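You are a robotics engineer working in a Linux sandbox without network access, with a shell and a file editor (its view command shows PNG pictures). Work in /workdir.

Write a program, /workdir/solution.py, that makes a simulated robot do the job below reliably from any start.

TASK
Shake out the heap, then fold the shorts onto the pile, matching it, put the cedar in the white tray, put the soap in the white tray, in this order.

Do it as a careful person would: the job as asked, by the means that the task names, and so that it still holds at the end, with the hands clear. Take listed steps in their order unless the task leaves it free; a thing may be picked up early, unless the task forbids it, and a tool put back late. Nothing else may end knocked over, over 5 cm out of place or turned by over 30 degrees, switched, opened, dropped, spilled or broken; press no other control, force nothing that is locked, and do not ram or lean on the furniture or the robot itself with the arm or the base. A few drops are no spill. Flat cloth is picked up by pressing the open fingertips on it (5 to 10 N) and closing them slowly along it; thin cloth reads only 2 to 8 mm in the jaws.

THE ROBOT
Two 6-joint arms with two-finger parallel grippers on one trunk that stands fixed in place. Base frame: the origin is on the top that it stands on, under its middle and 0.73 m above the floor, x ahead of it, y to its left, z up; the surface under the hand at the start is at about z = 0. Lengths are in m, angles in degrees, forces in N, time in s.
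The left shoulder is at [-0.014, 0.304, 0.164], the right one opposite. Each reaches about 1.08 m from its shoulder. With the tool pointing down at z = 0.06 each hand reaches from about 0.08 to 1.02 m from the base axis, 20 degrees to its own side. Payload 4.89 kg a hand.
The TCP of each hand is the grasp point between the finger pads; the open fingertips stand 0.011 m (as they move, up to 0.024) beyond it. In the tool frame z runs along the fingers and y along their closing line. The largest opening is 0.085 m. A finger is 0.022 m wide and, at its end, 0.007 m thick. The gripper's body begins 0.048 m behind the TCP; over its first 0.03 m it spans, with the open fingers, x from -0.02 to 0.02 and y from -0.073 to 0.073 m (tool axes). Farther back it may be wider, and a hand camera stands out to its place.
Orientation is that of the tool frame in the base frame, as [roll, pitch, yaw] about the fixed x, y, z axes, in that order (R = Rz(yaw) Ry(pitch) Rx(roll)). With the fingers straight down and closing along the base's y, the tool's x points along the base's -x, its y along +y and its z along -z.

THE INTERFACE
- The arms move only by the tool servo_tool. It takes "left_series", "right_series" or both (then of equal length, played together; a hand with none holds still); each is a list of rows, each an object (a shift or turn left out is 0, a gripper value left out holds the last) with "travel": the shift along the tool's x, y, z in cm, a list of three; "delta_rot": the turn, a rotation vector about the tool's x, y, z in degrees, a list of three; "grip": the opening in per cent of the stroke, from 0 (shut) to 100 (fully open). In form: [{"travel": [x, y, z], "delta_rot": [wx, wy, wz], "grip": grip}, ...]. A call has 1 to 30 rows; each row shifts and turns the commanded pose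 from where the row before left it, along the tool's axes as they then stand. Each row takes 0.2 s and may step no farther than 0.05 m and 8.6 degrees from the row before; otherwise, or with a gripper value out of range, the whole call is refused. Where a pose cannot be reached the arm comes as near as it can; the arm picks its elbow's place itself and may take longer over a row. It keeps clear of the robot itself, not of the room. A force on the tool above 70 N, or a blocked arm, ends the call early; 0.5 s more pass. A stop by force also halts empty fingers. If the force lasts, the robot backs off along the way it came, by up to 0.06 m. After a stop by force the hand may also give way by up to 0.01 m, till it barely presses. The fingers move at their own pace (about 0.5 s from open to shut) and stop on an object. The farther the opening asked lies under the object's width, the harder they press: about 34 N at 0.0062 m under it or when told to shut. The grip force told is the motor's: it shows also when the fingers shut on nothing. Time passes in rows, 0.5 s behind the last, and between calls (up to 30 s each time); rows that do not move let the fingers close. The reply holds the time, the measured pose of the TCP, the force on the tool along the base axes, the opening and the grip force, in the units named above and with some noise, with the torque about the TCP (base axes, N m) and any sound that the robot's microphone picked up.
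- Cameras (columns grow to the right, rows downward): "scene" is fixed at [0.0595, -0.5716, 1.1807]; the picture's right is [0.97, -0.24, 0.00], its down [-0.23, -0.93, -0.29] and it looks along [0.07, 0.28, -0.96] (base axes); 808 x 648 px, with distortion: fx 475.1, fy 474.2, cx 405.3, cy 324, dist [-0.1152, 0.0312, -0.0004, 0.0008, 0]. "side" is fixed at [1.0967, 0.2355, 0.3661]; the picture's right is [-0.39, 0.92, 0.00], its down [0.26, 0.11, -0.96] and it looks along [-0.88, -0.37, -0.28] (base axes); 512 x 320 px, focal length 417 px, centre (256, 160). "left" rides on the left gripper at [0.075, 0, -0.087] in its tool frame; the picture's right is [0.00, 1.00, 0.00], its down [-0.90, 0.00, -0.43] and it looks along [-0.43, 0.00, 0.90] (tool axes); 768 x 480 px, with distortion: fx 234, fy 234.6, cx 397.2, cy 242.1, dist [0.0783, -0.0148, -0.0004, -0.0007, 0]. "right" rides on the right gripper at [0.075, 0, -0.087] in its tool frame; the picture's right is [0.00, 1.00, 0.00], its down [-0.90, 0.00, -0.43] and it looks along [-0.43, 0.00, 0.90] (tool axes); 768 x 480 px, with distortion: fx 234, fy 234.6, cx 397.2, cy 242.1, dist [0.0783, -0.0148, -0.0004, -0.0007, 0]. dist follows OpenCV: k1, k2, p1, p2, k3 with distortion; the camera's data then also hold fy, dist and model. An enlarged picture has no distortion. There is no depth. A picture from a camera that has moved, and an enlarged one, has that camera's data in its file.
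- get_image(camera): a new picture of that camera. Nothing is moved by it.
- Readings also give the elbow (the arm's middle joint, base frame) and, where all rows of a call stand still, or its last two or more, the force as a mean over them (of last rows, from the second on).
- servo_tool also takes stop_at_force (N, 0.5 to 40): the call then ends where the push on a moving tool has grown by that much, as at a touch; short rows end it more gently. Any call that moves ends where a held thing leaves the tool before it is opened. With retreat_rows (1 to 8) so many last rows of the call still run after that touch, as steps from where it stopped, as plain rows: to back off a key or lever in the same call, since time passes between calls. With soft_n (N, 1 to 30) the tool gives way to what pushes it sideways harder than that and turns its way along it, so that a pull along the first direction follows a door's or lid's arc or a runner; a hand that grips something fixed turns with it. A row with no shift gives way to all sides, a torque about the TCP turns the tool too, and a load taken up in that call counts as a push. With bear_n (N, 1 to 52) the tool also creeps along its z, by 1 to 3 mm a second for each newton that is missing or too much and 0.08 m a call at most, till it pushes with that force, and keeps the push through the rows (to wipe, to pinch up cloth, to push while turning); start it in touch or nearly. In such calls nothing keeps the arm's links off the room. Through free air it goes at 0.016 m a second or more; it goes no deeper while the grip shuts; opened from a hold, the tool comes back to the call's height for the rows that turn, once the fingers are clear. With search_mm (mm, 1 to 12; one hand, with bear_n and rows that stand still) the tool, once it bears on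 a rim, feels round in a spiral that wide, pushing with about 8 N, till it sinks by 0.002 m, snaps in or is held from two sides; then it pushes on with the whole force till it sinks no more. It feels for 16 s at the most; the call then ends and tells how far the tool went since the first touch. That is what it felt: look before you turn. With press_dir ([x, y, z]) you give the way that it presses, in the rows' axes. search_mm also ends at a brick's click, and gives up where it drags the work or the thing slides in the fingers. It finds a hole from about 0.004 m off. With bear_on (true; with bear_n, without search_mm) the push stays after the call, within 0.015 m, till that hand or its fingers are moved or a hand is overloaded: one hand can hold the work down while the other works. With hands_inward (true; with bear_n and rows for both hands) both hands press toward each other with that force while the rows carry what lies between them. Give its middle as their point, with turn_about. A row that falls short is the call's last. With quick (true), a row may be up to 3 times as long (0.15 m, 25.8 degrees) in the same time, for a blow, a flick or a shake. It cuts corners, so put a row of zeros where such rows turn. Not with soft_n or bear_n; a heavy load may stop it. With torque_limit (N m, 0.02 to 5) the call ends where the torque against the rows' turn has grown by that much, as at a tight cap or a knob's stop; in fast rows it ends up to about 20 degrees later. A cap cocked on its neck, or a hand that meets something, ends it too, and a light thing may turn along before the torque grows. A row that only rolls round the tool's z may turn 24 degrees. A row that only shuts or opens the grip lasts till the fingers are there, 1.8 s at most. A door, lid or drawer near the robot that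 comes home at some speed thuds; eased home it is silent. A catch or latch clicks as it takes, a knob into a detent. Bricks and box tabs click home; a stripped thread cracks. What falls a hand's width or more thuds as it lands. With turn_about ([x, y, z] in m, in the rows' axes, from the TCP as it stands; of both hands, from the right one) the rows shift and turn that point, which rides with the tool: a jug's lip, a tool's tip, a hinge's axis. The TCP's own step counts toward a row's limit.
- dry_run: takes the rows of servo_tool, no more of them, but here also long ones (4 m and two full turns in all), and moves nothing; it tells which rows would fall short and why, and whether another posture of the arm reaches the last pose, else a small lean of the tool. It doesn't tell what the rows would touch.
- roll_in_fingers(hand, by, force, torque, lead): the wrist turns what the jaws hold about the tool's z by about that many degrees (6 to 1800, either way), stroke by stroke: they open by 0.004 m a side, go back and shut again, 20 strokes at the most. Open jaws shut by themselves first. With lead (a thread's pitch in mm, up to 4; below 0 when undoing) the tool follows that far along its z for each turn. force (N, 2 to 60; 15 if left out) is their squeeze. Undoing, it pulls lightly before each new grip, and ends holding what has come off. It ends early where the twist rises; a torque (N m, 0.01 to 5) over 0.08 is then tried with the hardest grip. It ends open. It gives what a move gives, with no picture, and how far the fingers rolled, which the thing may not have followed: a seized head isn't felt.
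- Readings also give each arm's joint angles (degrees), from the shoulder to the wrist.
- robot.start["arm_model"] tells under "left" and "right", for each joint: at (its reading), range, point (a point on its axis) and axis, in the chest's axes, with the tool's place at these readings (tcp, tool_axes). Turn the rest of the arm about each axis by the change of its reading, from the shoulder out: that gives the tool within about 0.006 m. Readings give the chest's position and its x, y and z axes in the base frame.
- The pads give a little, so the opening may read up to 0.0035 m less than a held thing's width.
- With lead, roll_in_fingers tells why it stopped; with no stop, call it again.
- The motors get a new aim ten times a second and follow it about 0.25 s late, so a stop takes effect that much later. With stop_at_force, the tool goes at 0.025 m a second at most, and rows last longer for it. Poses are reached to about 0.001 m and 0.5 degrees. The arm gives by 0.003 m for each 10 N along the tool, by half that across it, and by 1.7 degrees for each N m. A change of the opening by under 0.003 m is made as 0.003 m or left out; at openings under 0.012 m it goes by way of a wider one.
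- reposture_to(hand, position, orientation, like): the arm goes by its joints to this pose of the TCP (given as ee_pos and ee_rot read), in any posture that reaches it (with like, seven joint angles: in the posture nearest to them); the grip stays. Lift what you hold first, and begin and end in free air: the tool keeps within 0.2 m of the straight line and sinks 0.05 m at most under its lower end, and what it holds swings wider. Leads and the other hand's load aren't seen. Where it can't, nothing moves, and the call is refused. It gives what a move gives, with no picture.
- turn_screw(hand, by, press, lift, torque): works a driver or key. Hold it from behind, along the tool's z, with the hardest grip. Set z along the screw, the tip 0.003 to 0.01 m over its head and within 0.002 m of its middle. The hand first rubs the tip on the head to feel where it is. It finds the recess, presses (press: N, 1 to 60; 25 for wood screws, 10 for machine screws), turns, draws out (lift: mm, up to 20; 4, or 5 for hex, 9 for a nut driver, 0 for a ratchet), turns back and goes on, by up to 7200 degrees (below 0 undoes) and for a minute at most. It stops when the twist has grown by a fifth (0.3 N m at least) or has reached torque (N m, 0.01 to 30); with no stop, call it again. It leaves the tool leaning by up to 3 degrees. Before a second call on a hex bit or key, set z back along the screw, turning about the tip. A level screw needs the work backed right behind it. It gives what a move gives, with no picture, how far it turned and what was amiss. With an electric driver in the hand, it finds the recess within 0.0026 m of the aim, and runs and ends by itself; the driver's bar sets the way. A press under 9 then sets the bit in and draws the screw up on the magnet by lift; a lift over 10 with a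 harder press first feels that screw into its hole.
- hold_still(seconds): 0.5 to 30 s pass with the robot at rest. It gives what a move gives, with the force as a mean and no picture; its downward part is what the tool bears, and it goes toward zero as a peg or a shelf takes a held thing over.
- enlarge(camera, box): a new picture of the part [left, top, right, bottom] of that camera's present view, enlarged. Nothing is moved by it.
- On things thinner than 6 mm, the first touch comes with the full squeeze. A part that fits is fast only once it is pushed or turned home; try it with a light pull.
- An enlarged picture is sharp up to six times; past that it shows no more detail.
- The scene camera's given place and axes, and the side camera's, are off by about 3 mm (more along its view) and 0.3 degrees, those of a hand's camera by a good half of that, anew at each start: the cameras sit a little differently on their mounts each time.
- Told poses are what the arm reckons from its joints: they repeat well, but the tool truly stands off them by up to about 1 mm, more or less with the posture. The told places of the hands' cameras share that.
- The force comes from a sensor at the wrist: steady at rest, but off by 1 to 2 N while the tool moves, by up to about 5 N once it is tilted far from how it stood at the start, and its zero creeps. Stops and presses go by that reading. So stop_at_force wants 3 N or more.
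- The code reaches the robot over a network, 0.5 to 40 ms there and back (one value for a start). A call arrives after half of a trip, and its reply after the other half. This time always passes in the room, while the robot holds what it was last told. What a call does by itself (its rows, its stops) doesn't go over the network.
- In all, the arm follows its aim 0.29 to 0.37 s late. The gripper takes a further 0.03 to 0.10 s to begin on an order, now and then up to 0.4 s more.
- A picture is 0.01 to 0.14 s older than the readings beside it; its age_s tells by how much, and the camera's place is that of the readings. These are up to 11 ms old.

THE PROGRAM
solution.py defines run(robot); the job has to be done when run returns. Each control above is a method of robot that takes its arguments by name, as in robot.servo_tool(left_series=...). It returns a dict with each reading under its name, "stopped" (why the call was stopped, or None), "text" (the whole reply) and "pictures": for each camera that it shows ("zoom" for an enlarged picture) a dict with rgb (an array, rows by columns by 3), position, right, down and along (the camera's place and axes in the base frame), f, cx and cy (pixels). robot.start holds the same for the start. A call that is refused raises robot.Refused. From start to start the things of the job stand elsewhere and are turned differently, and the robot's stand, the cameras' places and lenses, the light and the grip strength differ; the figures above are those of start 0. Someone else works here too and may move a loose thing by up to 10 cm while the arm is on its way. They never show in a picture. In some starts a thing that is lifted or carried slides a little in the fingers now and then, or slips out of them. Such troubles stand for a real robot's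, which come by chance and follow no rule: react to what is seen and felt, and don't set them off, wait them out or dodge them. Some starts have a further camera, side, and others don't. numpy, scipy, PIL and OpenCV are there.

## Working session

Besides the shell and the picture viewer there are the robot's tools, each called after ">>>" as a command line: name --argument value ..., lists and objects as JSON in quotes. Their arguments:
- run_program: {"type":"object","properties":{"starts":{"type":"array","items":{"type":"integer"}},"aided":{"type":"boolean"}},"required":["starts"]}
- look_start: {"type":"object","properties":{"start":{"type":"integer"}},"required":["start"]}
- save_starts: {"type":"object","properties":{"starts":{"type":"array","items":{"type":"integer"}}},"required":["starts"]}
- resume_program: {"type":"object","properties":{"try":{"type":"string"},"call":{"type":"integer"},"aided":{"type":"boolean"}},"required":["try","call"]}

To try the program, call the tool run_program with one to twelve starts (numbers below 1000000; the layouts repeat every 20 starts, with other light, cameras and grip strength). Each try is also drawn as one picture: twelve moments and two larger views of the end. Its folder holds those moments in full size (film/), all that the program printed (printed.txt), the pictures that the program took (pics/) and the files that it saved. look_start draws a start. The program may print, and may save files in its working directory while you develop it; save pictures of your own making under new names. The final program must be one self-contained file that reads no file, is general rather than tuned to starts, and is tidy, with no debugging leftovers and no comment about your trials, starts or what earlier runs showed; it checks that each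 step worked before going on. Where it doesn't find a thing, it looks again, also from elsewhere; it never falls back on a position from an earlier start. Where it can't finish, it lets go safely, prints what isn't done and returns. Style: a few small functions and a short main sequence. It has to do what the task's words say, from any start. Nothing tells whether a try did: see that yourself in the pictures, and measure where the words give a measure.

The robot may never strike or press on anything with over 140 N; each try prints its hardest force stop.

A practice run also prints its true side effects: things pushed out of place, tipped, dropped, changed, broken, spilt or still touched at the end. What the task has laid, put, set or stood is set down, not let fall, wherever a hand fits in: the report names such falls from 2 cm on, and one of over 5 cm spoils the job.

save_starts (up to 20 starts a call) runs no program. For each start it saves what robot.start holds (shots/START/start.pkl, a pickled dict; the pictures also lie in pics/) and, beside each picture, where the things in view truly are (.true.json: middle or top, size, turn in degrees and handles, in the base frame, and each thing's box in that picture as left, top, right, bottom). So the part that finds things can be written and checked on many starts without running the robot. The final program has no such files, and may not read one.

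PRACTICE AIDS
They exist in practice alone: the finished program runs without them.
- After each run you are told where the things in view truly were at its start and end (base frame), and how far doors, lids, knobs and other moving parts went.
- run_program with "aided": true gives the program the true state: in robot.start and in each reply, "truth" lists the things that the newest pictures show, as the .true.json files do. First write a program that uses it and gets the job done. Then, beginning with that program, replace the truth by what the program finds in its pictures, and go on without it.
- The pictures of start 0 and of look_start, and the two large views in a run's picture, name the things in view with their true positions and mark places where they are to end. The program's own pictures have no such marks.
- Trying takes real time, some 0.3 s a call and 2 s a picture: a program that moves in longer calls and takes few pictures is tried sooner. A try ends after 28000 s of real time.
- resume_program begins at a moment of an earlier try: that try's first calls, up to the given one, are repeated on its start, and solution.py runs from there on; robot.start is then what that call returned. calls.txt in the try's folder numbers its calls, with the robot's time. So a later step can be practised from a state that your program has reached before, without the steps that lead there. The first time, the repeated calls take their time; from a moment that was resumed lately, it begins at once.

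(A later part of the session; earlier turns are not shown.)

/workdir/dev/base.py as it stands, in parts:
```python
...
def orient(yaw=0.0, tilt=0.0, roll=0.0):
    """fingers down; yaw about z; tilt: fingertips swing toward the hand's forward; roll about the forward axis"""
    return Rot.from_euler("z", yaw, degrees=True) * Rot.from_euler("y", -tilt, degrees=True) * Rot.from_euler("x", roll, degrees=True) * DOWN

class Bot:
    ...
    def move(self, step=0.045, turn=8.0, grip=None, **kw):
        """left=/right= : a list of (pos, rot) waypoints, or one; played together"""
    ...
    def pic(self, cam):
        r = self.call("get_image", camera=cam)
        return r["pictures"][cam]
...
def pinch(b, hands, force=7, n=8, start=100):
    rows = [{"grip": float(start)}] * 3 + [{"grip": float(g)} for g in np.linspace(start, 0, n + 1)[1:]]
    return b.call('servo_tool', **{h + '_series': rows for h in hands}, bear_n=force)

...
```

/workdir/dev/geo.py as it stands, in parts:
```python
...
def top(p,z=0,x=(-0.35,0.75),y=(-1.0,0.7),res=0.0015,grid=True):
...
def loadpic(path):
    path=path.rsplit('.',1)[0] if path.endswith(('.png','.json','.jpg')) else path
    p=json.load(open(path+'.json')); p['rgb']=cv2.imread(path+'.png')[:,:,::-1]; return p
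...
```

>>> resume_program --try "009_start0" --call 45 --aided true

```text
start 0: the program ran to its end; ended at 114 s after 12 calls; force stops 0; side effects: shorts is still touched; picture: runs/011_start0/film.png
truly, at the start (base frame, m): green shorts middle [0.299, -0.319, 0.033], its own corners (two of the hem, then the upper outer ends) [[0.253, -0.309, 0.001], [0.262, -0.438, 0.001], [0.367, -0.437, 0.006], [0.392, -0.289, 0.002]], the middle of its top edge [0.319, -0.395, 0.001], 18% lying open; cedar middle [0.481, -0.028, 0.02], turned 100.0 degrees; cedar dish top [0.467, 0.186, 0.012], turned 94.0 degrees; soap middle [0.476, 0.052, 0.018], turned 85.0 degrees; white tray middle [0.467, 0.186, 0.017], turned 94.0 degrees; linen board middle [0.317, 0.082, 0.004], turned 94.0 degrees; folded orange shorts middle [0.264, 0.082, 0.032], turned 95.0 degrees; folded orange shorts middle [0.283, 0.082, 0.016], turned 92.0 degrees
truly, at the end (base frame, m): green shorts middle [0.355, -0.398, 0.004], its own corners (two of the hem, then the upper outer ends) [[0.59, -0.114, 0.006], [0.568, -0.691, -0.002], [0.146, -0.574, 0.035], [0.147, -0.219, 0.031]], the middle of its top edge [0.147, -0.394, 0.033], 90% lying open; cedar middle [0.481, -0.029, 0.02], turned 100.0 degrees; cedar dish top [0.467, 0.188, 0.012], turned 94.0 degrees; soap middle [0.476, 0.051, 0.018], turned 85.0 degrees; folded orange shorts middle [0.271, 0.07, 0.032], turned 91.0 degrees; folded orange shorts middle [0.29, 0.074, 0.016], turned 88.0 degrees; linen board middle [0.317, 0.081, 0.004], turned 94.0 degrees; white tray middle [0.467, 0.188, 0.017], turned 94.0 degrees
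```

```bash
cd /workdir; cat runs/011_start0/log.txt; dev/m.py 11 65 -h 350
```

```text
#1 servo_tool t=91.2 rt=3.6  
   l [ 0.526 -0.203  0.026] F [-0.5, 1.5, 0.1] w 0.0551 0.1 J [ 43  48  69 117  90 -47]
   r [ 0.53  -0.568  0.027] F [-0.5, -0.6, 1.8] w 0.0561 0.1 J [-33  17 124 141  90  57]
   T [[0.16 -0.127 0.008] [0.134 -0.689 0.012] [0.561 -0.57 0.007] [0.547 -0.195 0.002]] n [0.558 -0.385 0.003] open 0.75 top 0.036
#2 servo_tool t=94.8 rt=20.8  
   l [ 0.525 -0.205  0.027] F [-1.9, 0.9, 7.6] w 0.0048 33.8 J [ 43  48  69 117  90 -47]
   r [ 0.532 -0.569  0.028] F [-1.5, -1.5, 7.9] w 0.0082 33.3 J [-33  17 124 141  90  57]
   T [[0.184 -0.126 0.008] [0.147 -0.681 0.012] [0.541 -0.571 0.001] [0.526 -0.195 0.005]] n [0.565 -0.385 0.003] open 0.72 top 0.036
#3 servo_tool t=97.8 rt=16.7  
   l [ 0.499 -0.221  0.516] F [-2.2, 1.1, -1.0] w 0.0041 33.5 J [ 39  21  56 111  68 -30]
   r [ 0.502 -0.582  0.516] F [0.0, 2.0, -1.8] w 0.0048 22.6 J [-46   8  54  43  73  41]
   T [[0.477 -0.254 0.066] [0.473 -0.598 0.07] [0.505 -0.569 0.483] [0.502 -0.227 0.493]] n [0.542 -0.395 0.478] open 0.13 top 0.529
#4 get_image t=None rt=1.8  side
#5 servo_tool t=100.8 rt=12.3  
   l [ 0.619 -0.22   0.3  ] F [-1.2, 1.7, -0.3] w 0.0041 34.2 J [ 34  39  51 107  71 -48]
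   r [ 0.62  -0.58   0.301] F [0.4, 2.1, -0.9] w 0.0048 22.5 J [-38  16  78  78  70  50]
   T [[0.582 -0.23 -0.157] [0.575 -0.597 -0.143] [0.624 -0.568 0.267] [0.619 -0.22 0.276]] n [0.659 -0.395 0.255] open 0.13 top 0.308
#6 servo_tool t=104.9 rt=19.6  
   l [ 0.4   -0.219  0.036] F [1.3, 0.9, 0.4] w 0.0041 33.7 J [ 49  38  89 135  83 -41]
   r [ 0.4   -0.579  0.036] F [1.9, 2.1, 0.9] w 0.0048 23.5 J [-56   8 131 117  76  32]
   T [[0.56 -0.121 -0.257] [0.588 -0.682 -0.231] [0.406 -0.566 0.003] [0.401 -0.214 0.012]] n [0.446 -0.392 0.045] open 0.38 top 0.048
#7 get_image t=None rt=1.7  side
#8 servo_tool t=107.6 rt=15.1  
   l [ 0.166 -0.22   0.031] F [1.9, 2.3, 5.2] w 0.0041 34.0 J [ 67  30 104 144  86 -23]
   r [ 0.166 -0.58   0.03 ] F [2.5, 1.9, 5.5] w 0.0051 23.1 J [-96  -6 146 105  93  -4]
   T [[0.591 -0.114 0.005] [0.569 -0.691 -0.003] [0.173 -0.56 0.002] [0.166 -0.215 0.008]] n [0.208 -0.392 0.048] open 0.86 top 0.048
#9 servo_tool t=109.5 rt=8.0  
   l [ 0.165 -0.22   0.032] F [-0.2, 1.7, 0.0] w 0.034 0.1 J [ 67  30 104 144  86 -22]
   r [ 0.165 -0.58   0.03 ] F [0.2, 1.9, -0.3] w 0.034 0.0 J [-95  -6 146 105  93  -4]
   T [[0.59 -0.114 0.006] [0.568 -0.691 -0.002] [0.185 -0.557 0.015] [0.171 -0.233 0.036]] n [0.145 -0.392 0.031] open 0.89 top 0.041
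#10 servo_tool t=113.6 rt=15.7  
   l [ 0.399 -0.     0.298] F [-1.1, 0.3, -0.2] w 0.0853 0.1 J [37  4 93 97 90 -8]
   r [ 0.498 -0.401  0.3  ] F [-0.3, -1.2, -1.3] w 0.0853 0.1 J [-13   2  92  75  95 -12]
   T [[0.59 -0.114 0.006] [0.568 -0.691 -0.002] [0.146 -0.574 0.035] [0.147 -0.219 0.031]] n [0.147 -0.394 0.033] open 0.9 top 0.039
#11 get_image t=None rt=3.1  right
#12 get_image t=None rt=0.8  side
```

View /workdir/dev/a.jpg

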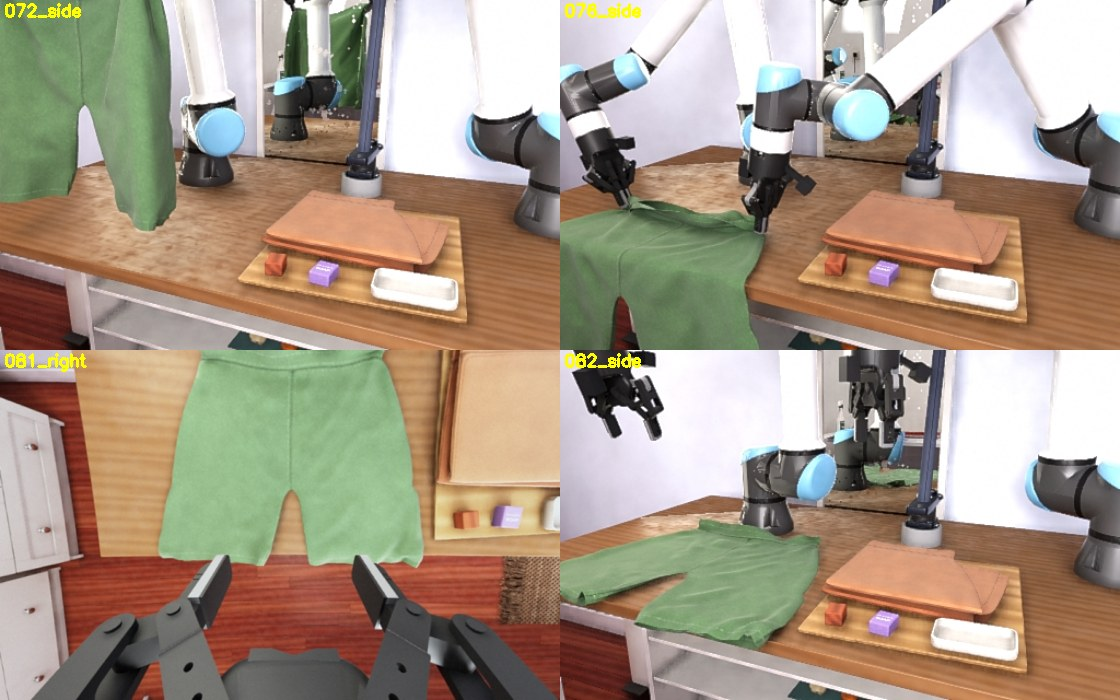

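```bash
cd /workdir/dev; python3 -c "
from geo import *
a=top(loadpic('../runs/011_start0/pics/081_right'),0.004,(0.1,0.64),(-0.75,-0.05),0.0007)
cv2.imwrite('a.jpg',a)"
```

```text
(no output)
```

View /workdir/dev/a.jpg

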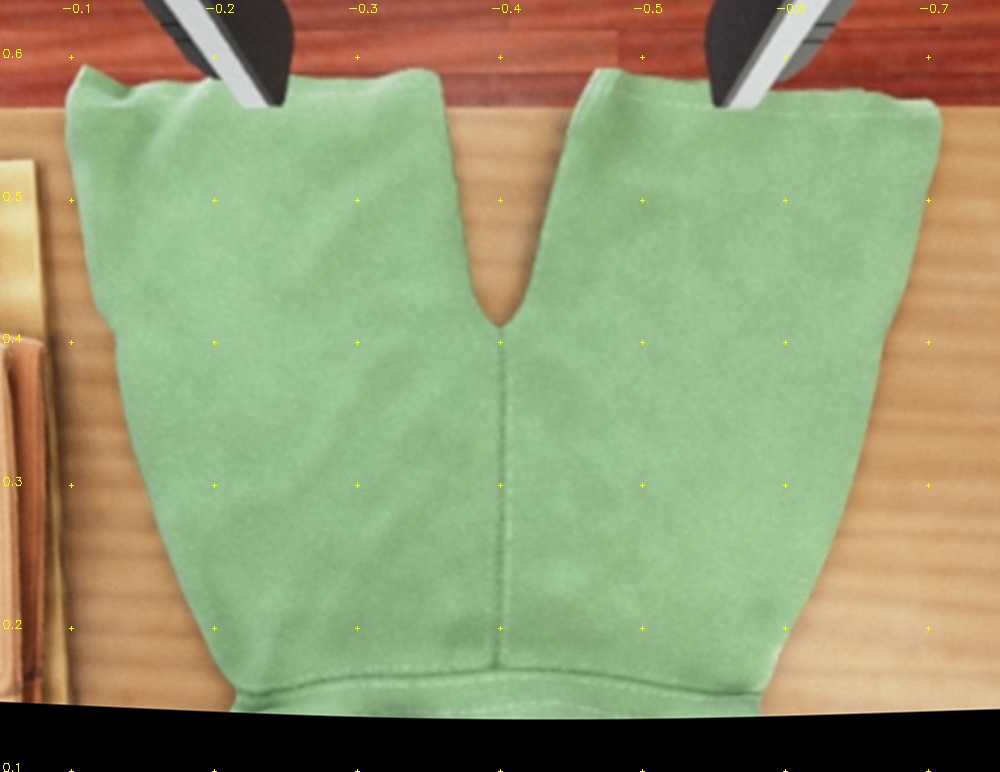

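```bash
cd /workdir; cat > solution.py <<'E'
import sys; sys.path.insert(0,'/workdir/dev')
from base import *

def run(robot):
    b = Bot(robot)
    L=orient(-90,10)
    b.move(left=([0.205,-0.22,0.03],L), right=([0.205,-0.58,0.03],orient(-90,-35)), step=0.025)
    b.move(left=(None,None), right=(None,None), grip=40)
    b.move(left=[([0.2,-0.20,0.12],None),([0.35,0.05,0.3],orient(-45,0))], right=[([0.205,-0.63,0.1],None),([0.40,-0.65,0.3],orient(-45,-10)),([0.45,-0.40,0.3],orient(0,-20))], grip=100)
    b.pic('right')
    R=orient(-90,0)
    b.move(right=[([0.435,-0.652,0.08],R),([0.435,-0.652,0.026],R)], grip=65)
    pinch(b,['right'],start=65,n=3)
    way=[([0.435,-0.40-0.25*np.cos(t),0.035+0.2*np.sin(t)],orient(-90,-10)) for t in np.linspace(0,np.pi,13)[1:]]
    b.move(right=way[:4], step=0.035); b.pic('side')
    b.move(right=way[4:8], step=0.035); b.pic('side')
    b.move(right=way[8:], step=0.035); b.pic('side')
    b.move(right=(None,None), grip=60)
    b.move(right=[([0.435,-0.13,0.12],None),([0.45,-0.30,0.3],orient(0,-20))], grip=100)
    b.pic('right'); b.pic('side')
E
cat runs/011_start0/calls.txt | tail -8
```

```text
50 100.8 s servo_tool
51 104.9 s servo_tool
52 104.9 s get_image
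53 107.6 s servo_tool
54 109.5 s servo_tool
55 113.6 s servo_tool
56 113.6 s get_image
57 113.6 s get_image
```

>>> resume_program --try "011_start0" --call 52 --aided true

```text
start 0: the program ran to its end; ended at 132 s after 16 calls; force stops 0; side effects: none; picture: runs/012_start0/film.png
truly, at the start (base frame, m): green shorts middle [0.299, -0.319, 0.033], its own corners (two of the hem, then the upper outer ends) [[0.253, -0.309, 0.001], [0.262, -0.438, 0.001], [0.367, -0.437, 0.006], [0.392, -0.289, 0.002]], the middle of its top edge [0.319, -0.395, 0.001], 18% lying open; cedar middle [0.481, -0.028, 0.02], turned 100.0 degrees; cedar dish top [0.467, 0.186, 0.012], turned 94.0 degrees; soap middle [0.476, 0.052, 0.018], turned 85.0 degrees; white tray middle [0.467, 0.186, 0.017], turned 94.0 degrees; linen board middle [0.317, 0.082, 0.004], turned 94.0 degrees; folded orange shorts middle [0.264, 0.082, 0.032], turned 95.0 degrees; folded orange shorts middle [0.283, 0.082, 0.016], turned 92.0 degrees
truly, at the end (base frame, m): green shorts middle [0.395, -0.262, 0.008], its own corners (two of the hem, then the upper outer ends) [[0.582, -0.115, -0.059], [0.414, -0.276, 0.022], [0.386, -0.376, 0.041], [0.188, -0.221, 0.031]], the middle of its top edge [0.202, -0.385, 0.035], 39% lying open; cedar middle [0.481, -0.029, 0.02], turned 100.0 degrees; cedar dish top [0.467, 0.188, 0.012], turned 94.0 degrees; soap middle [0.476, 0.051, 0.018], turned 85.0 degrees; folded orange shorts middle [0.271, 0.07, 0.032], turned 91.0 degrees; folded orange shorts middle [0.29, 0.074, 0.016], turned 88.0 degrees; linen board middle [0.317, 0.081, 0.004], turned 94.0 degrees; white tray middle [0.467, 0.188, 0.017], turned 94.0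 degrees
```

```bash
cd /workdir; grep -v get_image runs/012_start0/log.txt; dev/m.py 12 77 -h 300
```

```text
#1 servo_tool t=107.2 rt=18.0  
   l [ 0.206 -0.22   0.032] F [1.7, 1.4, 5.8] w 0.0041 34.1 J [ 64  31 103 143  86 -26]
   r [ 0.205 -0.58   0.03 ] F [2.7, 1.6, 5.6] w 0.0051 23.5 J [-88  -4 144 106  89   2]
   T [[0.583 -0.116 -0.059] [0.569 -0.686 -0.036] [0.213 -0.561 0.002] [0.206 -0.215 0.008]] n [0.248 -0.392 0.048] open 0.79 top 0.048
#2 servo_tool t=109.0 rt=11.4  
   l [ 0.205 -0.22   0.032] F [-1.0, 1.5, 0.1] w 0.034 0.0 J [ 64  31 103 143  85 -26]
   r [ 0.204 -0.58   0.031] F [0.1, 2.0, 0.0] w 0.034 0.1 J [-88  -4 144 105  89   2]
   T [[0.584 -0.116 -0.058] [0.574 -0.686 -0.035] [0.213 -0.561 0.035] [0.212 -0.232 0.036]] n [0.172 -0.39 0.003] open 0.82 top 0.036
#3 servo_tool t=113.2 rt=10.4  
   l [0.349 0.05  0.298] F [-0.3, 1.1, -0.7] w 0.0853 0.1 J [ 36  -5 102  97  90 -10]
   r [ 0.448 -0.399  0.3  ] F [0.0, -1.2, -1.8] w 0.0853 0.1 J [-14  -5  99  75  95 -13]
   T [[0.584 -0.116 -0.058] [0.573 -0.686 -0.035] [0.186 -0.573 0.035] [0.188 -0.217 0.03]] n [0.172 -0.391 0.003] open 0.83 top 0.035
#5 servo_tool t=116.7 rt=6.1  
   r [ 0.435 -0.652  0.024] F [0.0, 0.5, 0.2] w 0.0551 0.0 J [-50  12 132 143  90  41]
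   T [[0.584 -0.116 -0.058] [0.573 -0.686 -0.035] [0.186 -0.573 0.035] [0.188 -0.217 0.03]] n [0.172 -0.391 0.003] open 0.83 top 0.035
#6 servo_tool t=119.9 rt=18.7  
   r [ 0.436 -0.651  0.026] F [-1.7, -0.6, 8.3] w 0.0037 34.1 J [-50  11 132 143  90  41]
   T [[0.584 -0.116 -0.058] [0.57 -0.699 -0.014] [0.194 -0.586 0.034] [0.188 -0.218 0.03]] n [0.175 -0.398 0.003] open 0.83 top 0.034
#7 servo_tool t=122.2 rt=14.3  
   r [ 0.435 -0.525  0.206] F [0.0, 0.4, -1.0] w 0.0037 34.1 J [-41 -12 121 102  83  49]
   T [[0.583 -0.116 -0.058] [0.42 -0.537 0.027] [0.265 -0.572 0.03] [0.187 -0.221 0.031]] n [0.18 -0.404 0.004] open 0.64 top 0.201
#9 servo_tool t=124.5 rt=12.8  
   r [ 0.434 -0.274  0.209] F [0.0, 0.3, -0.5] w 0.0037 33.4 J [ -5 -14 123 108  80  85]
   T [[0.583 -0.116 -0.058] [0.415 -0.319 0.043] [0.376 -0.423 0.027] [0.187 -0.221 0.031]] n [0.194 -0.399 0.02] open 0.43 top 0.204
#11 servo_tool t=126.8 rt=15.0  
   r [ 0.436 -0.15   0.037] F [-1.2, 0.4, 8.0] w 0.0037 33.8 J [ 13  11 132 145  80 104]
   T [[0.582 -0.115 -0.059] [0.413 -0.275 0.023] [0.385 -0.375 0.041] [0.188 -0.221 0.031]] n [0.202 -0.383 0.037] open 0.39 top 0.046
#13 servo_tool t=128.9 rt=14.4  
   r [ 0.437 -0.15   0.039] F [0.2, 0.6, 0.9] w 0.0517 0.1 J [ 13  10 132 145  80 104]
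   T [[0.583 -0.115 -0.059] [0.415 -0.276 0.021] [0.385 -0.368 0.045] [0.188 -0.221 0.031]] n [0.202 -0.383 0.037] open 0.39 top 0.046
#14 servo_tool t=132.4 rt=11.1  
   r [ 0.45  -0.3    0.296] F [-0.2, -0.6, -2.0] w 0.0853 0.1 J [-2 -2 97 74 91 -2]
   T [[0.582 -0.115 -0.059] [0.414 -0.276 0.022] [0.386 -0.376 0.041] [0.188 -0.221 0.031]] n [0.202 -0.385 0.035] open 0.39 top 0.047
```

View /workdir/dev/a.jpg

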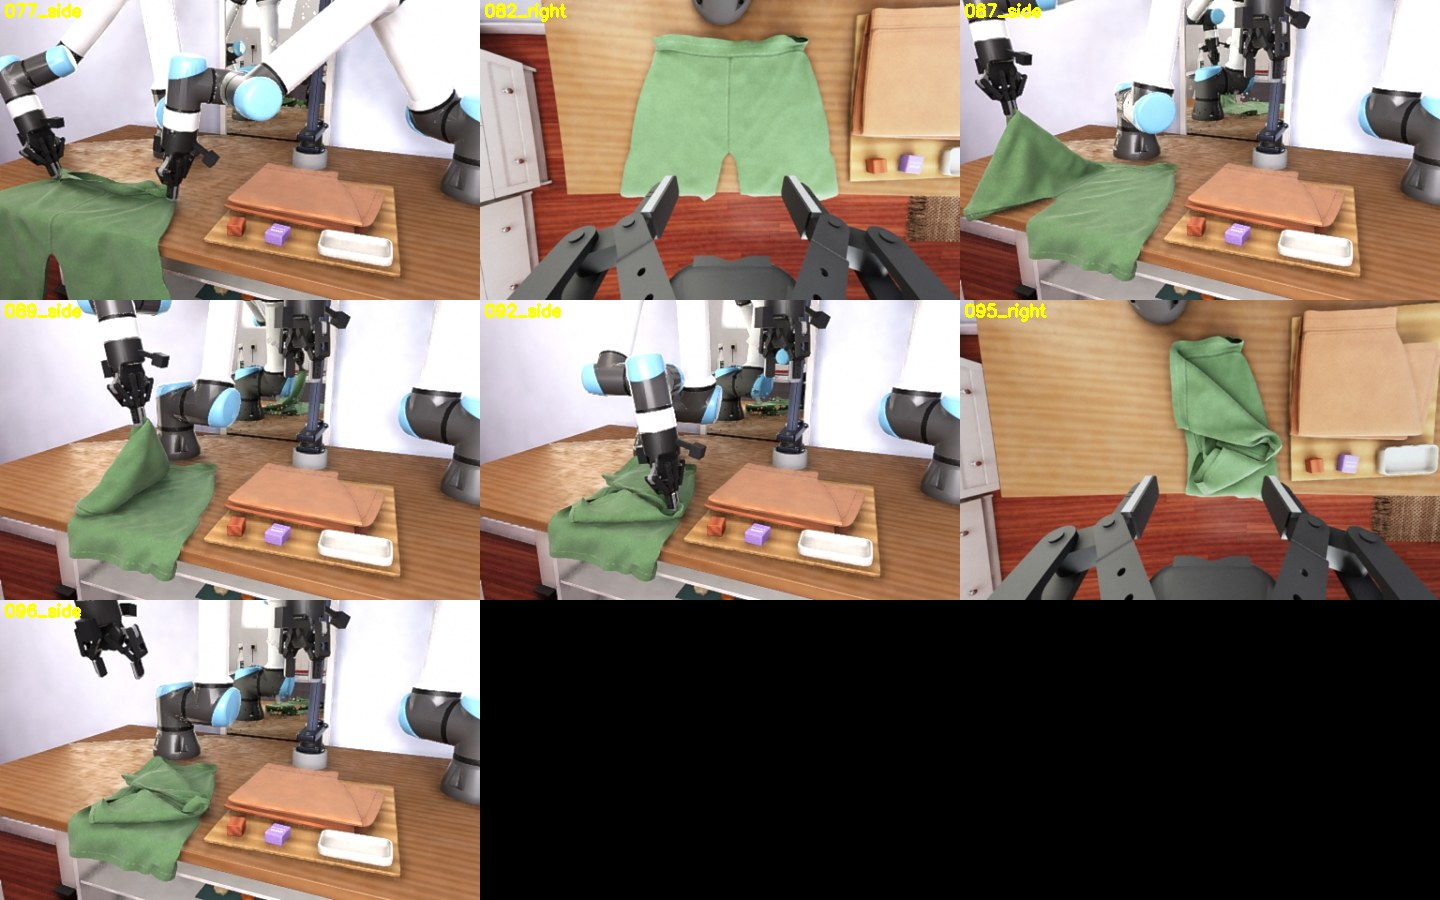

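```bash
cd /workdir; ls; ls dev runs; cat dev/base.py; cat solution.py; nproc; free -g
```

```text
dev
pics
runs
shots
solution.py
start0
dev:
__pycache__
a.jpg
base.py
geo.py
kin.py
m.py
m0.jpg
m1.jpg
m2.jpg
m3.jpg
mont.py

runs:
002_start0
003_start0
004_start0
005_start0
006_start0
007_start0
008_start0
009_start0
010_start0
011_start0
012_start0
import numpy as np, cv2, pickle, time
from scipy.spatial.transform import Rotation as Rot, Slerp

HANDS = ("left", "right")
DOWN = Rot.from_euler("xyz", [180, 0, 180], degrees=True)

def orient(yaw=0.0, tilt=0.0, roll=0.0):
    """fingers down; yaw about z; tilt: fingertips swing toward the hand's forward; roll about the forward axis"""
    return Rot.from_euler("z", yaw, degrees=True) * Rot.from_euler("y", -tilt, degrees=True) * Rot.from_euler("x", roll, degrees=True) * DOWN

class Bot:
    def __init__(self, robot):
        self.robot = robot
        self.last = robot.start
        self.n = 0
    def pos(self, h): return np.array(self.last[h + "_ee_pos"], float)
    def rot(self, h): return Rot.from_euler("xyz", self.last[h + "_ee_rot"], degrees=True)
    def call(self, name, **kw):
        t = time.time()
        r = getattr(self.robot, name)(**kw)
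        self.n += 1
        if "left_ee_pos" in r: self.last = r
        self.r = r
        g = [x for x in r.get("truth") or [] if 'green' in x['name']]
        with open('log.txt', 'a') as f:
            f.write(f"#{self.n} {name} t={r.get('clock')} rt={time.time()-t:.1f} {r['stopped'] or ''} {kw.get('camera','')}\n")
            if name in ('servo_tool','reposture_to','hold_still'):
                for h in HANDS:
                    if name != 'servo_tool' or h+'_series' in kw:
                        f.write(f"   {h[0]} {np.round(r[h+'_ee_pos'],3)} F {r[h+'_contact_force']} w {r[h+'_width']} {r[h+'_finger_force']} J {np.round(r[h+'_joint angles']).astype(int)[[0,1,3,4,5,6]]}\n")
                if g: f.write(f"   T {g[0]['own_corners']} n {g[0]['neck']} open {g[0]['lies_open']} top {g[0]['top_z']}\n".replace(', ',' '))
        if r['stopped']: print(self.n, r['stopped'][:150])
        return r
    def rows(self, h, poses, grips=None):
        p, R = self.pos(h), self.rot(h)
        out = []
        for i, (q, S) in enumerate(poses):
            row = {"travel": [float(v) for v in R.inv().apply(q - p) * 100],
                   "delta_rot": [float(v) for v in (R.inv() * S).as_rotvec(degrees=True)]}
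            if grips is not None and grips[i] is not None: row["grip"] = float(grips[i])
            out.append(row); p, R = q, S
        return out
    def move(self, step=0.045, turn=8.0, grip=None, **kw):
        """left=/right= : a list of (pos, rot) waypoints, or one; played together"""
        ways = {h: kw.pop(h) for h in HANDS if kw.get(h) is not None}
        for h in HANDS: kw.pop(h, None)
        ways = {h: (w if isinstance(w, list) else [w]) for h, w in ways.items()}
        cur = {h: (self.pos(h), self.rot(h)) for h in ways}
        path = {h: [] for h in ways}
        for i in range(max(map(len, ways.values()))):
            goal = {}
            for h, w in ways.items():
                p, R = w[min(i, len(w) - 1)]
                goal[h] = (cur[h][0] if p is None else np.array(p, float), cur[h][1] if R is None else R)
            n = int(np.ceil(max(1e-6, *[max(np.linalg.norm(goal[h][0] - cur[h][0]) / step,
                     np.degrees((cur[h][1].inv() * goal[h][1]).magnitude()) / turn) for h in ways])))
            for h in ways:
                v = (cur[h][1].inv() * goal[h][1]).as_rotvec()
                for k in range(1, n + 1):
                    path[h].append((cur[h][0] + (goal[h][0] - cur[h][0]) * k / n, cur[h][1] * Rot.from_rotvec(v * k / n)))
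            cur = goal
        N = len(next(iter(path.values())))
        self.check(path)
        allrows = {h: self.rows(h, path[h]) for h in ways}
        if grip is not None:
            for h in ways:
                g = grip.get(h) if isinstance(grip, dict) else grip
                if g is not None: allrows[h][0]['grip'] = float(g)
        for s in range(0, N, 30):
            r = self.call("servo_tool", **{h + "_series": allrows[h][s:s + 30] for h in ways}, **kw)
            if r["stopped"]: break
        for h in ways:
            e = np.linalg.norm(self.pos(h) - path[h][-1][0])
            if e > 0.012 and not r['stopped']: print('SHORT', self.n, h, round(e, 3))
        return r
    def check(self, path):
        import kin
        q = {h: np.array(self.last[h + '_joint angles'])[kin.IDX] for h in HANDS}
        N = len(next(iter(path.values()))); worst = {}
        for i in list(range(1, N - 1, 2)) + [N - 1]:
            for h in path:
                q[h], e = kin.ik1(h, path[h][i][0], path[h][i][1].as_matrix(), q[h])
                c = kin.clear(h, q[h]); c['ik'] = 0.023 - e
                for k, v in c.items():
                    if v < worst.get(h + ' ' + k, (0.02,))[0]: worst[h + ' ' + k] = (round(float(v), 3), i)
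            v = kin.between(q['left'], q['right'])
            if v[0] < worst.get('between', (0.015,))[0]: worst['between'] = v + (i,)
        if worst:
            open('log.txt', 'a').write(f'   WARN {worst}\n'); print('WARN', self.n + 1, worst)
    def grip(self, n=1, **g):
        return self.call("servo_tool", **{h + "_series": [{"grip": float(v)}] * n for h, v in g.items()})
    def pic(self, cam):
        r = self.call("get_image", camera=cam)
        return r["pictures"][cam]
    def zoom(self, cam, box):
        return self.call("enlarge", camera=cam, box=[int(b) for b in box])["pictures"]["zoom"]

def frame(z, x):
    z = np.array(z, float); z /= np.linalg.norm(z)
    x = np.array(x, float); x -= z * (x @ z); x /= np.linalg.norm(x)
    return Rot.from_matrix(np.stack([x, np.cross(z, x), z], 1))

def aim(yaw, tilt, spin=0.0):
    """fingers tilted from straight down toward heading yaw; spin 0: camera below/behind, 180: above/ahead"""
    return orient(yaw, tilt) * Rot.from_euler('z', spin, degrees=True)

def truth(b):
    return [x for x in b.last['truth'] if 'green' in x['name']][0]

def corner(b,i): return np.array(truth(b)['own_corners'][i])
def pinch(b, hands, force=7, n=8, start=100):
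    rows = [{"grip": float(start)}] * 3 + [{"grip": float(g)} for g in np.linspace(start, 0, n + 1)[1:]]
    return b.call('servo_tool', **{h + '_series': rows for h in hands}, bear_n=force)

def shake(b, hands, vec, n=3):
    seq = [1, 0, -1, 0] * n
    kw = {}
    for h in hands:
        t = b.rot(h).inv().apply(vec) * 100
        kw[h + '_series'] = [{"travel": [float(v) for v in t * s]} for s in seq]
    return b.call('servo_tool', quick=True, **kw)
import sys; sys.path.insert(0,'/workdir/dev')
from base import *

def run(robot):
    b = Bot(robot)
    L=orient(-90,10)
    b.move(left=([0.205,-0.22,0.03],L), right=([0.205,-0.58,0.03],orient(-90,-35)), step=0.025)
    b.move(left=(None,None), right=(None,None), grip=40)
    b.move(left=[([0.2,-0.20,0.12],None),([0.35,0.05,0.3],orient(-45,0))], right=[([0.205,-0.63,0.1],None),([0.40,-0.65,0.3],orient(-45,-10)),([0.45,-0.40,0.3],orient(0,-20))], grip=100)
    b.pic('right')
    R=orient(-90,0)
    b.move(right=[([0.435,-0.652,0.08],R),([0.435,-0.652,0.026],R)], grip=65)
    pinch(b,['right'],start=65,n=3)
    way=[([0.435,-0.40-0.25*np.cos(t),0.035+0.2*np.sin(t)],orient(-90,-10)) for t in np.linspace(0,np.pi,13)[1:]]
    b.move(right=way[:4], step=0.035); b.pic('side')
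    b.move(right=way[4:8], step=0.035); b.pic('side')
    b.move(right=way[8:], step=0.035); b.pic('side')
    b.move(right=(None,None), grip=60)
    b.move(right=[([0.435,-0.13,0.12],None),([0.45,-0.30,0.3],orient(0,-20))], grip=100)
    b.pic('right'); b.pic('side')
2
               total        used        free      shared  buff/cache   available
Mem:               3           0           3           0           0           3
Swap:              0           0           0
```

```bash
cd /workdir; cat dev/kin.py dev/geo.py dev/m.py
```

```text
import numpy as np, pickle
from scipy.spatial.transform import Rotation as Rot
from base import orient
M=pickle.load(open('/workdir/shots/0/start.pkl','rb'))['arm_model']
CH=np.array([0,0,0.164])
IDX=[0,1,3,4,5,6]
def rodr(a,t):
    K=np.array([[0,-a[2],a[1]],[a[2],0,-a[0]],[-a[1],a[0],0]]); return np.eye(3)+np.sin(t)*K+(1-np.cos(t))*K@K
def fk(h,q):
    m=M[h]; R=np.eye(3); t=np.zeros(3); pts=[]; axs=[]
    for i,qi in zip(IDX,q):
        p=np.array(m['point'][i]); a=np.array(m['axis'][i]); a=a/np.linalg.norm(a)
        pts.append(R@p+t+CH); axs.append(R@a)
        S=rodr(a,np.radians(qi-m['at'][i])); t=R@(p-S@p)+t; R=R@S
    return R@np.array(m['tcp'])+t+CH, R@np.array(m['tool_axes']).T, np.array(pts), np.array(axs)
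def home(h): return np.array(M[h]['at'])[IDX]
def ik1(h,p,R,q):
    q=np.array(q,float); lo,hi=np.array(M[h]['range'])[IDX].T
    for it in range(60):
        P,S,pts,axs=fk(h,q)
        e=np.r_[p-P,0.3*Rot.from_matrix(R@S.T).as_rotvec()]
        if np.linalg.norm(e)<2e-4: break
        J=np.vstack([np.cross(axs,P-pts).T,0.3*axs.T])
        dq=np.degrees(J.T@np.linalg.solve(J@J.T+1e-4*np.eye(6),e)); dq*=min(1,10/np.abs(dq).max())
        q=np.clip(q+dq,lo,hi)
    return q,np.linalg.norm(e)
def ik(h,p,R,q=None,n=8):
    q=home(h) if q is None else q
    P,S,_,_=fk(h,q); S=Rot.from_matrix(S); v=(S.inv()*R).as_rotvec(); p=np.array(p,float)
    for k in range(1,n+1): q,e=ik1(h,P+(p-P)*k/n,(S*Rot.from_rotvec(v*k/n)).as_matrix(),q)
    return q,e
def capsules(h,q):
    P,S,pts,axs=fk(h,q); b,sh,el,w1,w2,w3=pts
    lat=sh-b; lat/=np.linalg.norm(lat)
    elu=el+lat*0.131
    cam=P+S@np.array([0.075,0,-0.095])
    c={'base':(b*[1,1,0],b,0.07),'sh':(b,sh+lat*0.03,0.062),'upper':(sh,elu,0.05),'elbow':(el-lat*0.01,elu+lat*0.02,0.06),'fore':(el,w1,0.04),
       'w1':(w1-lat*0.02,w1+lat*0.1,0.042),'w2':(w1+lat*0.127-(w2-w1-lat*0.127)*0.25,w2,0.042) ,}
    wc=P-S[:,2]*0.242
    c['w2']=(w2-(wc-w2)*0.25,wc,0.042)
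    c['w3']=(wc-S[:,2]*0.025,P-S[:,2]*0.1,0.04)
    c['fing']=(P-S[:,2]*0.06-S[:,1]*0.045,P-S[:,2]*0.06+S[:,1]*0.045,0.022)
    c['cam']=(cam,cam-S[:,2]*0.01,0.022)
    return c
def segd(a,b,c,d):
    t=np.linspace(0,1,15)[:,None]; A=a+(b-a)*t; B=c+(d-c)*t
    return np.linalg.norm(A[:,None]-B[None],axis=-1).min()
def clear(h,q):
    c=capsules(h,q); out={}
    out['wall']=min(min(a[0],b[0])-r for a,b,r in c.values())+0.235
    out['table']=min(min(a[2],b[2])-r for k,(a,b,r) in c.items() if k not in('base','fing'))
    out['self']=min(segd(*c[i][:2],*c[j][:2])-c[i][2]-c[j][2] for i in('base','sh','upper') for j in('w1','w2','w3','fing','cam'))
    out['fore']=min(segd(*c['fore'][:2],*c[j][:2])-c['fore'][2]-c[j][2] for j in('w3','fing','cam'))
    out['mast']=min(segd(np.array([-0.02,0.01,0]),np.array([-0.05,0.01,1]),a,b)-r-0.02 for a,b,r in c.values())
    out['board']=min([min(x[2] for x in (a,b) if True)-r-0.045 for k,(a,b,r) in c.items() if k not in('base','fing','sh') and any(0.08<x[0]<0.58 and -0.15<x[1]<0.42 for x in (a,b))]+[1])
    return {k:round(float(v),3) for k,v in out.items()}
def between(ql,qr):
    a,b=capsules('left',ql),capsules('right',qr)
    return min((round(float(segd(*x[:2],*y[:2])-x[2]-y[2]),3),i,j) for i,x in a.items() for j,y in b.items())
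def show(h,p,R,q=None):
    q,e=ik(h,p,R,q); print(h,p,np.round(q).astype(int),'ERR %.3f'%e if e>1e-3 else '',clear(h,q)); return q
if __name__=='__main__':
    print(clear('right',[-10.9,-32.3,133.2,100.9,90.8,-10.9]))
    for h in('left','right'):
        print(h)
        for x in np.arange(0.7,0.1,-0.05):
            s=''
            for y in np.arange(0.4,-0.81,-0.05):
                q,e=ik(h,[x,y,0.012],orient(0),n=4); c=clear(h,q)
                s+=' -' if e>1e-3 else ' '+('.' if min(c.values())>0.015 else min(c,key=c.get)[0])
            print('%.2f'%x,s)
        print('     '+''.join('%2d'%abs(round(y*10)) if i%2==0 else '  ' for i,y in enumerate(np.arange(0.4,-0.81,-0.05))))
import numpy as np, cv2, pickle, json
def project(p, P):
    P=np.asarray(P,float); d=P-np.asarray(p['position'])
    z=d@np.asarray(p['along']); x=d@np.asarray(p['right'])/z; y=d@np.asarray(p['down'])/z
    if p.get('dist') is not None:
        k1,k2,p1,p2,k3=p['dist']; r2=x*x+y*y
        g=1+k1*r2+k2*r2*r2+k3*r2**3
        x,y=x*g+2*p1*x*y+p2*(r2+2*x*x), y*g+p1*(r2+2*y*y)+2*p2*x*y
        z=np.where(r2>4,-1,z)
    u=p['f']*x+p['cx']; v=p.get('fy',p['f'])*y+p['cy']
    return np.stack([np.where(z>0,u,-1e4),np.where(z>0,v,-1e4)],-1)
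def ray(p,uv):
    uv=np.asarray(uv,float).reshape(-1,1,2)
    K=np.array([[p['f'],0,p['cx']],[0,p.get('fy',p['f']),p['cy']],[0,0,1]])
    n=cv2.undistortPoints(uv,K,np.array(p.get('dist',[0,0,0,0,0]),float)).reshape(-1,2)
    return n[:,:1]*np.array(p['right'])+n[:,1:]*np.array(p['down'])+np.array(p['along'])
def onz(p,uv,z):
    r=ray(p,uv); o=np.array(p['position']); return o+r*((z-o[2])/r[:,2:])
def top(p,z=0,x=(-0.35,0.75),y=(-1.0,0.7),res=0.0015,grid=True):
    xs=np.arange(x[1],x[0],-res); ys=np.arange(y[1],y[0],-res)
    X,Y=np.meshgrid(xs,ys,indexing='ij')
    uv=project(p,np.stack([X,Y,X*0+z],-1)).astype(np.float32)
    im=cv2.remap(np.ascontiguousarray(p['rgb'][:,:,::-1]),uv[...,0],uv[...,1],cv2.INTER_CUBIC)
    if grid:
        for gx in np.arange(np.ceil(x[0]*10),x[1]*10+.01):
            r=int((x[1]-gx/10)/res); cv2.putText(im,f'{gx/10:.1f}',(2,r),0,0.4,(0,255,255),1)
            for gy in np.arange(np.ceil(y[0]*10),y[1]*10+.01):
                c=int((y[1]-gy/10)/res); cv2.drawMarker(im,(c,r),(0,255,255),0,5)
                if gx==np.ceil(x[0]*10): cv2.putText(im,f'{gy/10:.1f}',(c-10,12),0,0.4,(0,255,255),1)
    return im
def loadpic(path):
    path=path.rsplit('.',1)[0] if path.endswith(('.png','.json','.jpg')) else path
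    p=json.load(open(path+'.json')); p['rgb']=cv2.imread(path+'.png')[:,:,::-1]; return p
def start(i): return pickle.load(open(f'/workdir/shots/{i}/start.pkl','rb'))
#!/usr/bin/env python3
"""m.py RUN [-h H] [from [to]] | files"""
import sys,cv2,numpy as np,os,glob
def montage(files,out='/workdir/dev/a.jpg',H=300,Wmax=1500):
    rows=[[]]
    for f in files:
        x=cv2.imread(f) if isinstance(f,str) else f
        x=cv2.resize(x,(int(x.shape[1]*H/x.shape[0]),H),interpolation=cv2.INTER_AREA)
        if isinstance(f,str): cv2.putText(x,os.path.basename(f)[:-4],(4,16),0,0.55,(0,255,255),2)
        if sum(i.shape[1] for i in rows[-1])+x.shape[1]>Wmax and rows[-1]: rows.append([])
        rows[-1].append(x)
    r=[np.hstack(a) for a in rows]; W=max(x.shape[1] for x in r)
    cv2.imwrite(out,np.vstack([np.pad(x,((0,0),(0,W-x.shape[1]),(0,0))) for x in r]),[1,88])
def rundir(n): return sorted(glob.glob('/workdir/runs/%03d_*'%int(n)))[0]
if __name__=='__main__':
    if os.path.exists('/workdir/dev/a.jpg'): os.remove('/workdir/dev/a.jpg')
    a=sys.argv[1:]; H=300
    if '-h' in a: i=a.index('-h'); H=int(a[i+1]); del a[i:i+2]
    if a[0].isdigit():
        fs=sorted(glob.glob(rundir(a[0])+'/pics/*.png'))
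        num=lambda f:int(os.path.basename(f)[:3])
        if len(a)>1 and ',' in a[1]: fs=[f for f in fs if num(f) in [int(x) for x in a[1].split(',') if x]]
        else:
            lo=int(a[1]) if len(a)>1 else 1; hi=int(a[2]) if len(a)>2 else 999
            fs=[f for f in fs if lo<=num(f)<=hi]
        a=fs
    montage([f for f in a if os.path.exists(f)],H=H)
```

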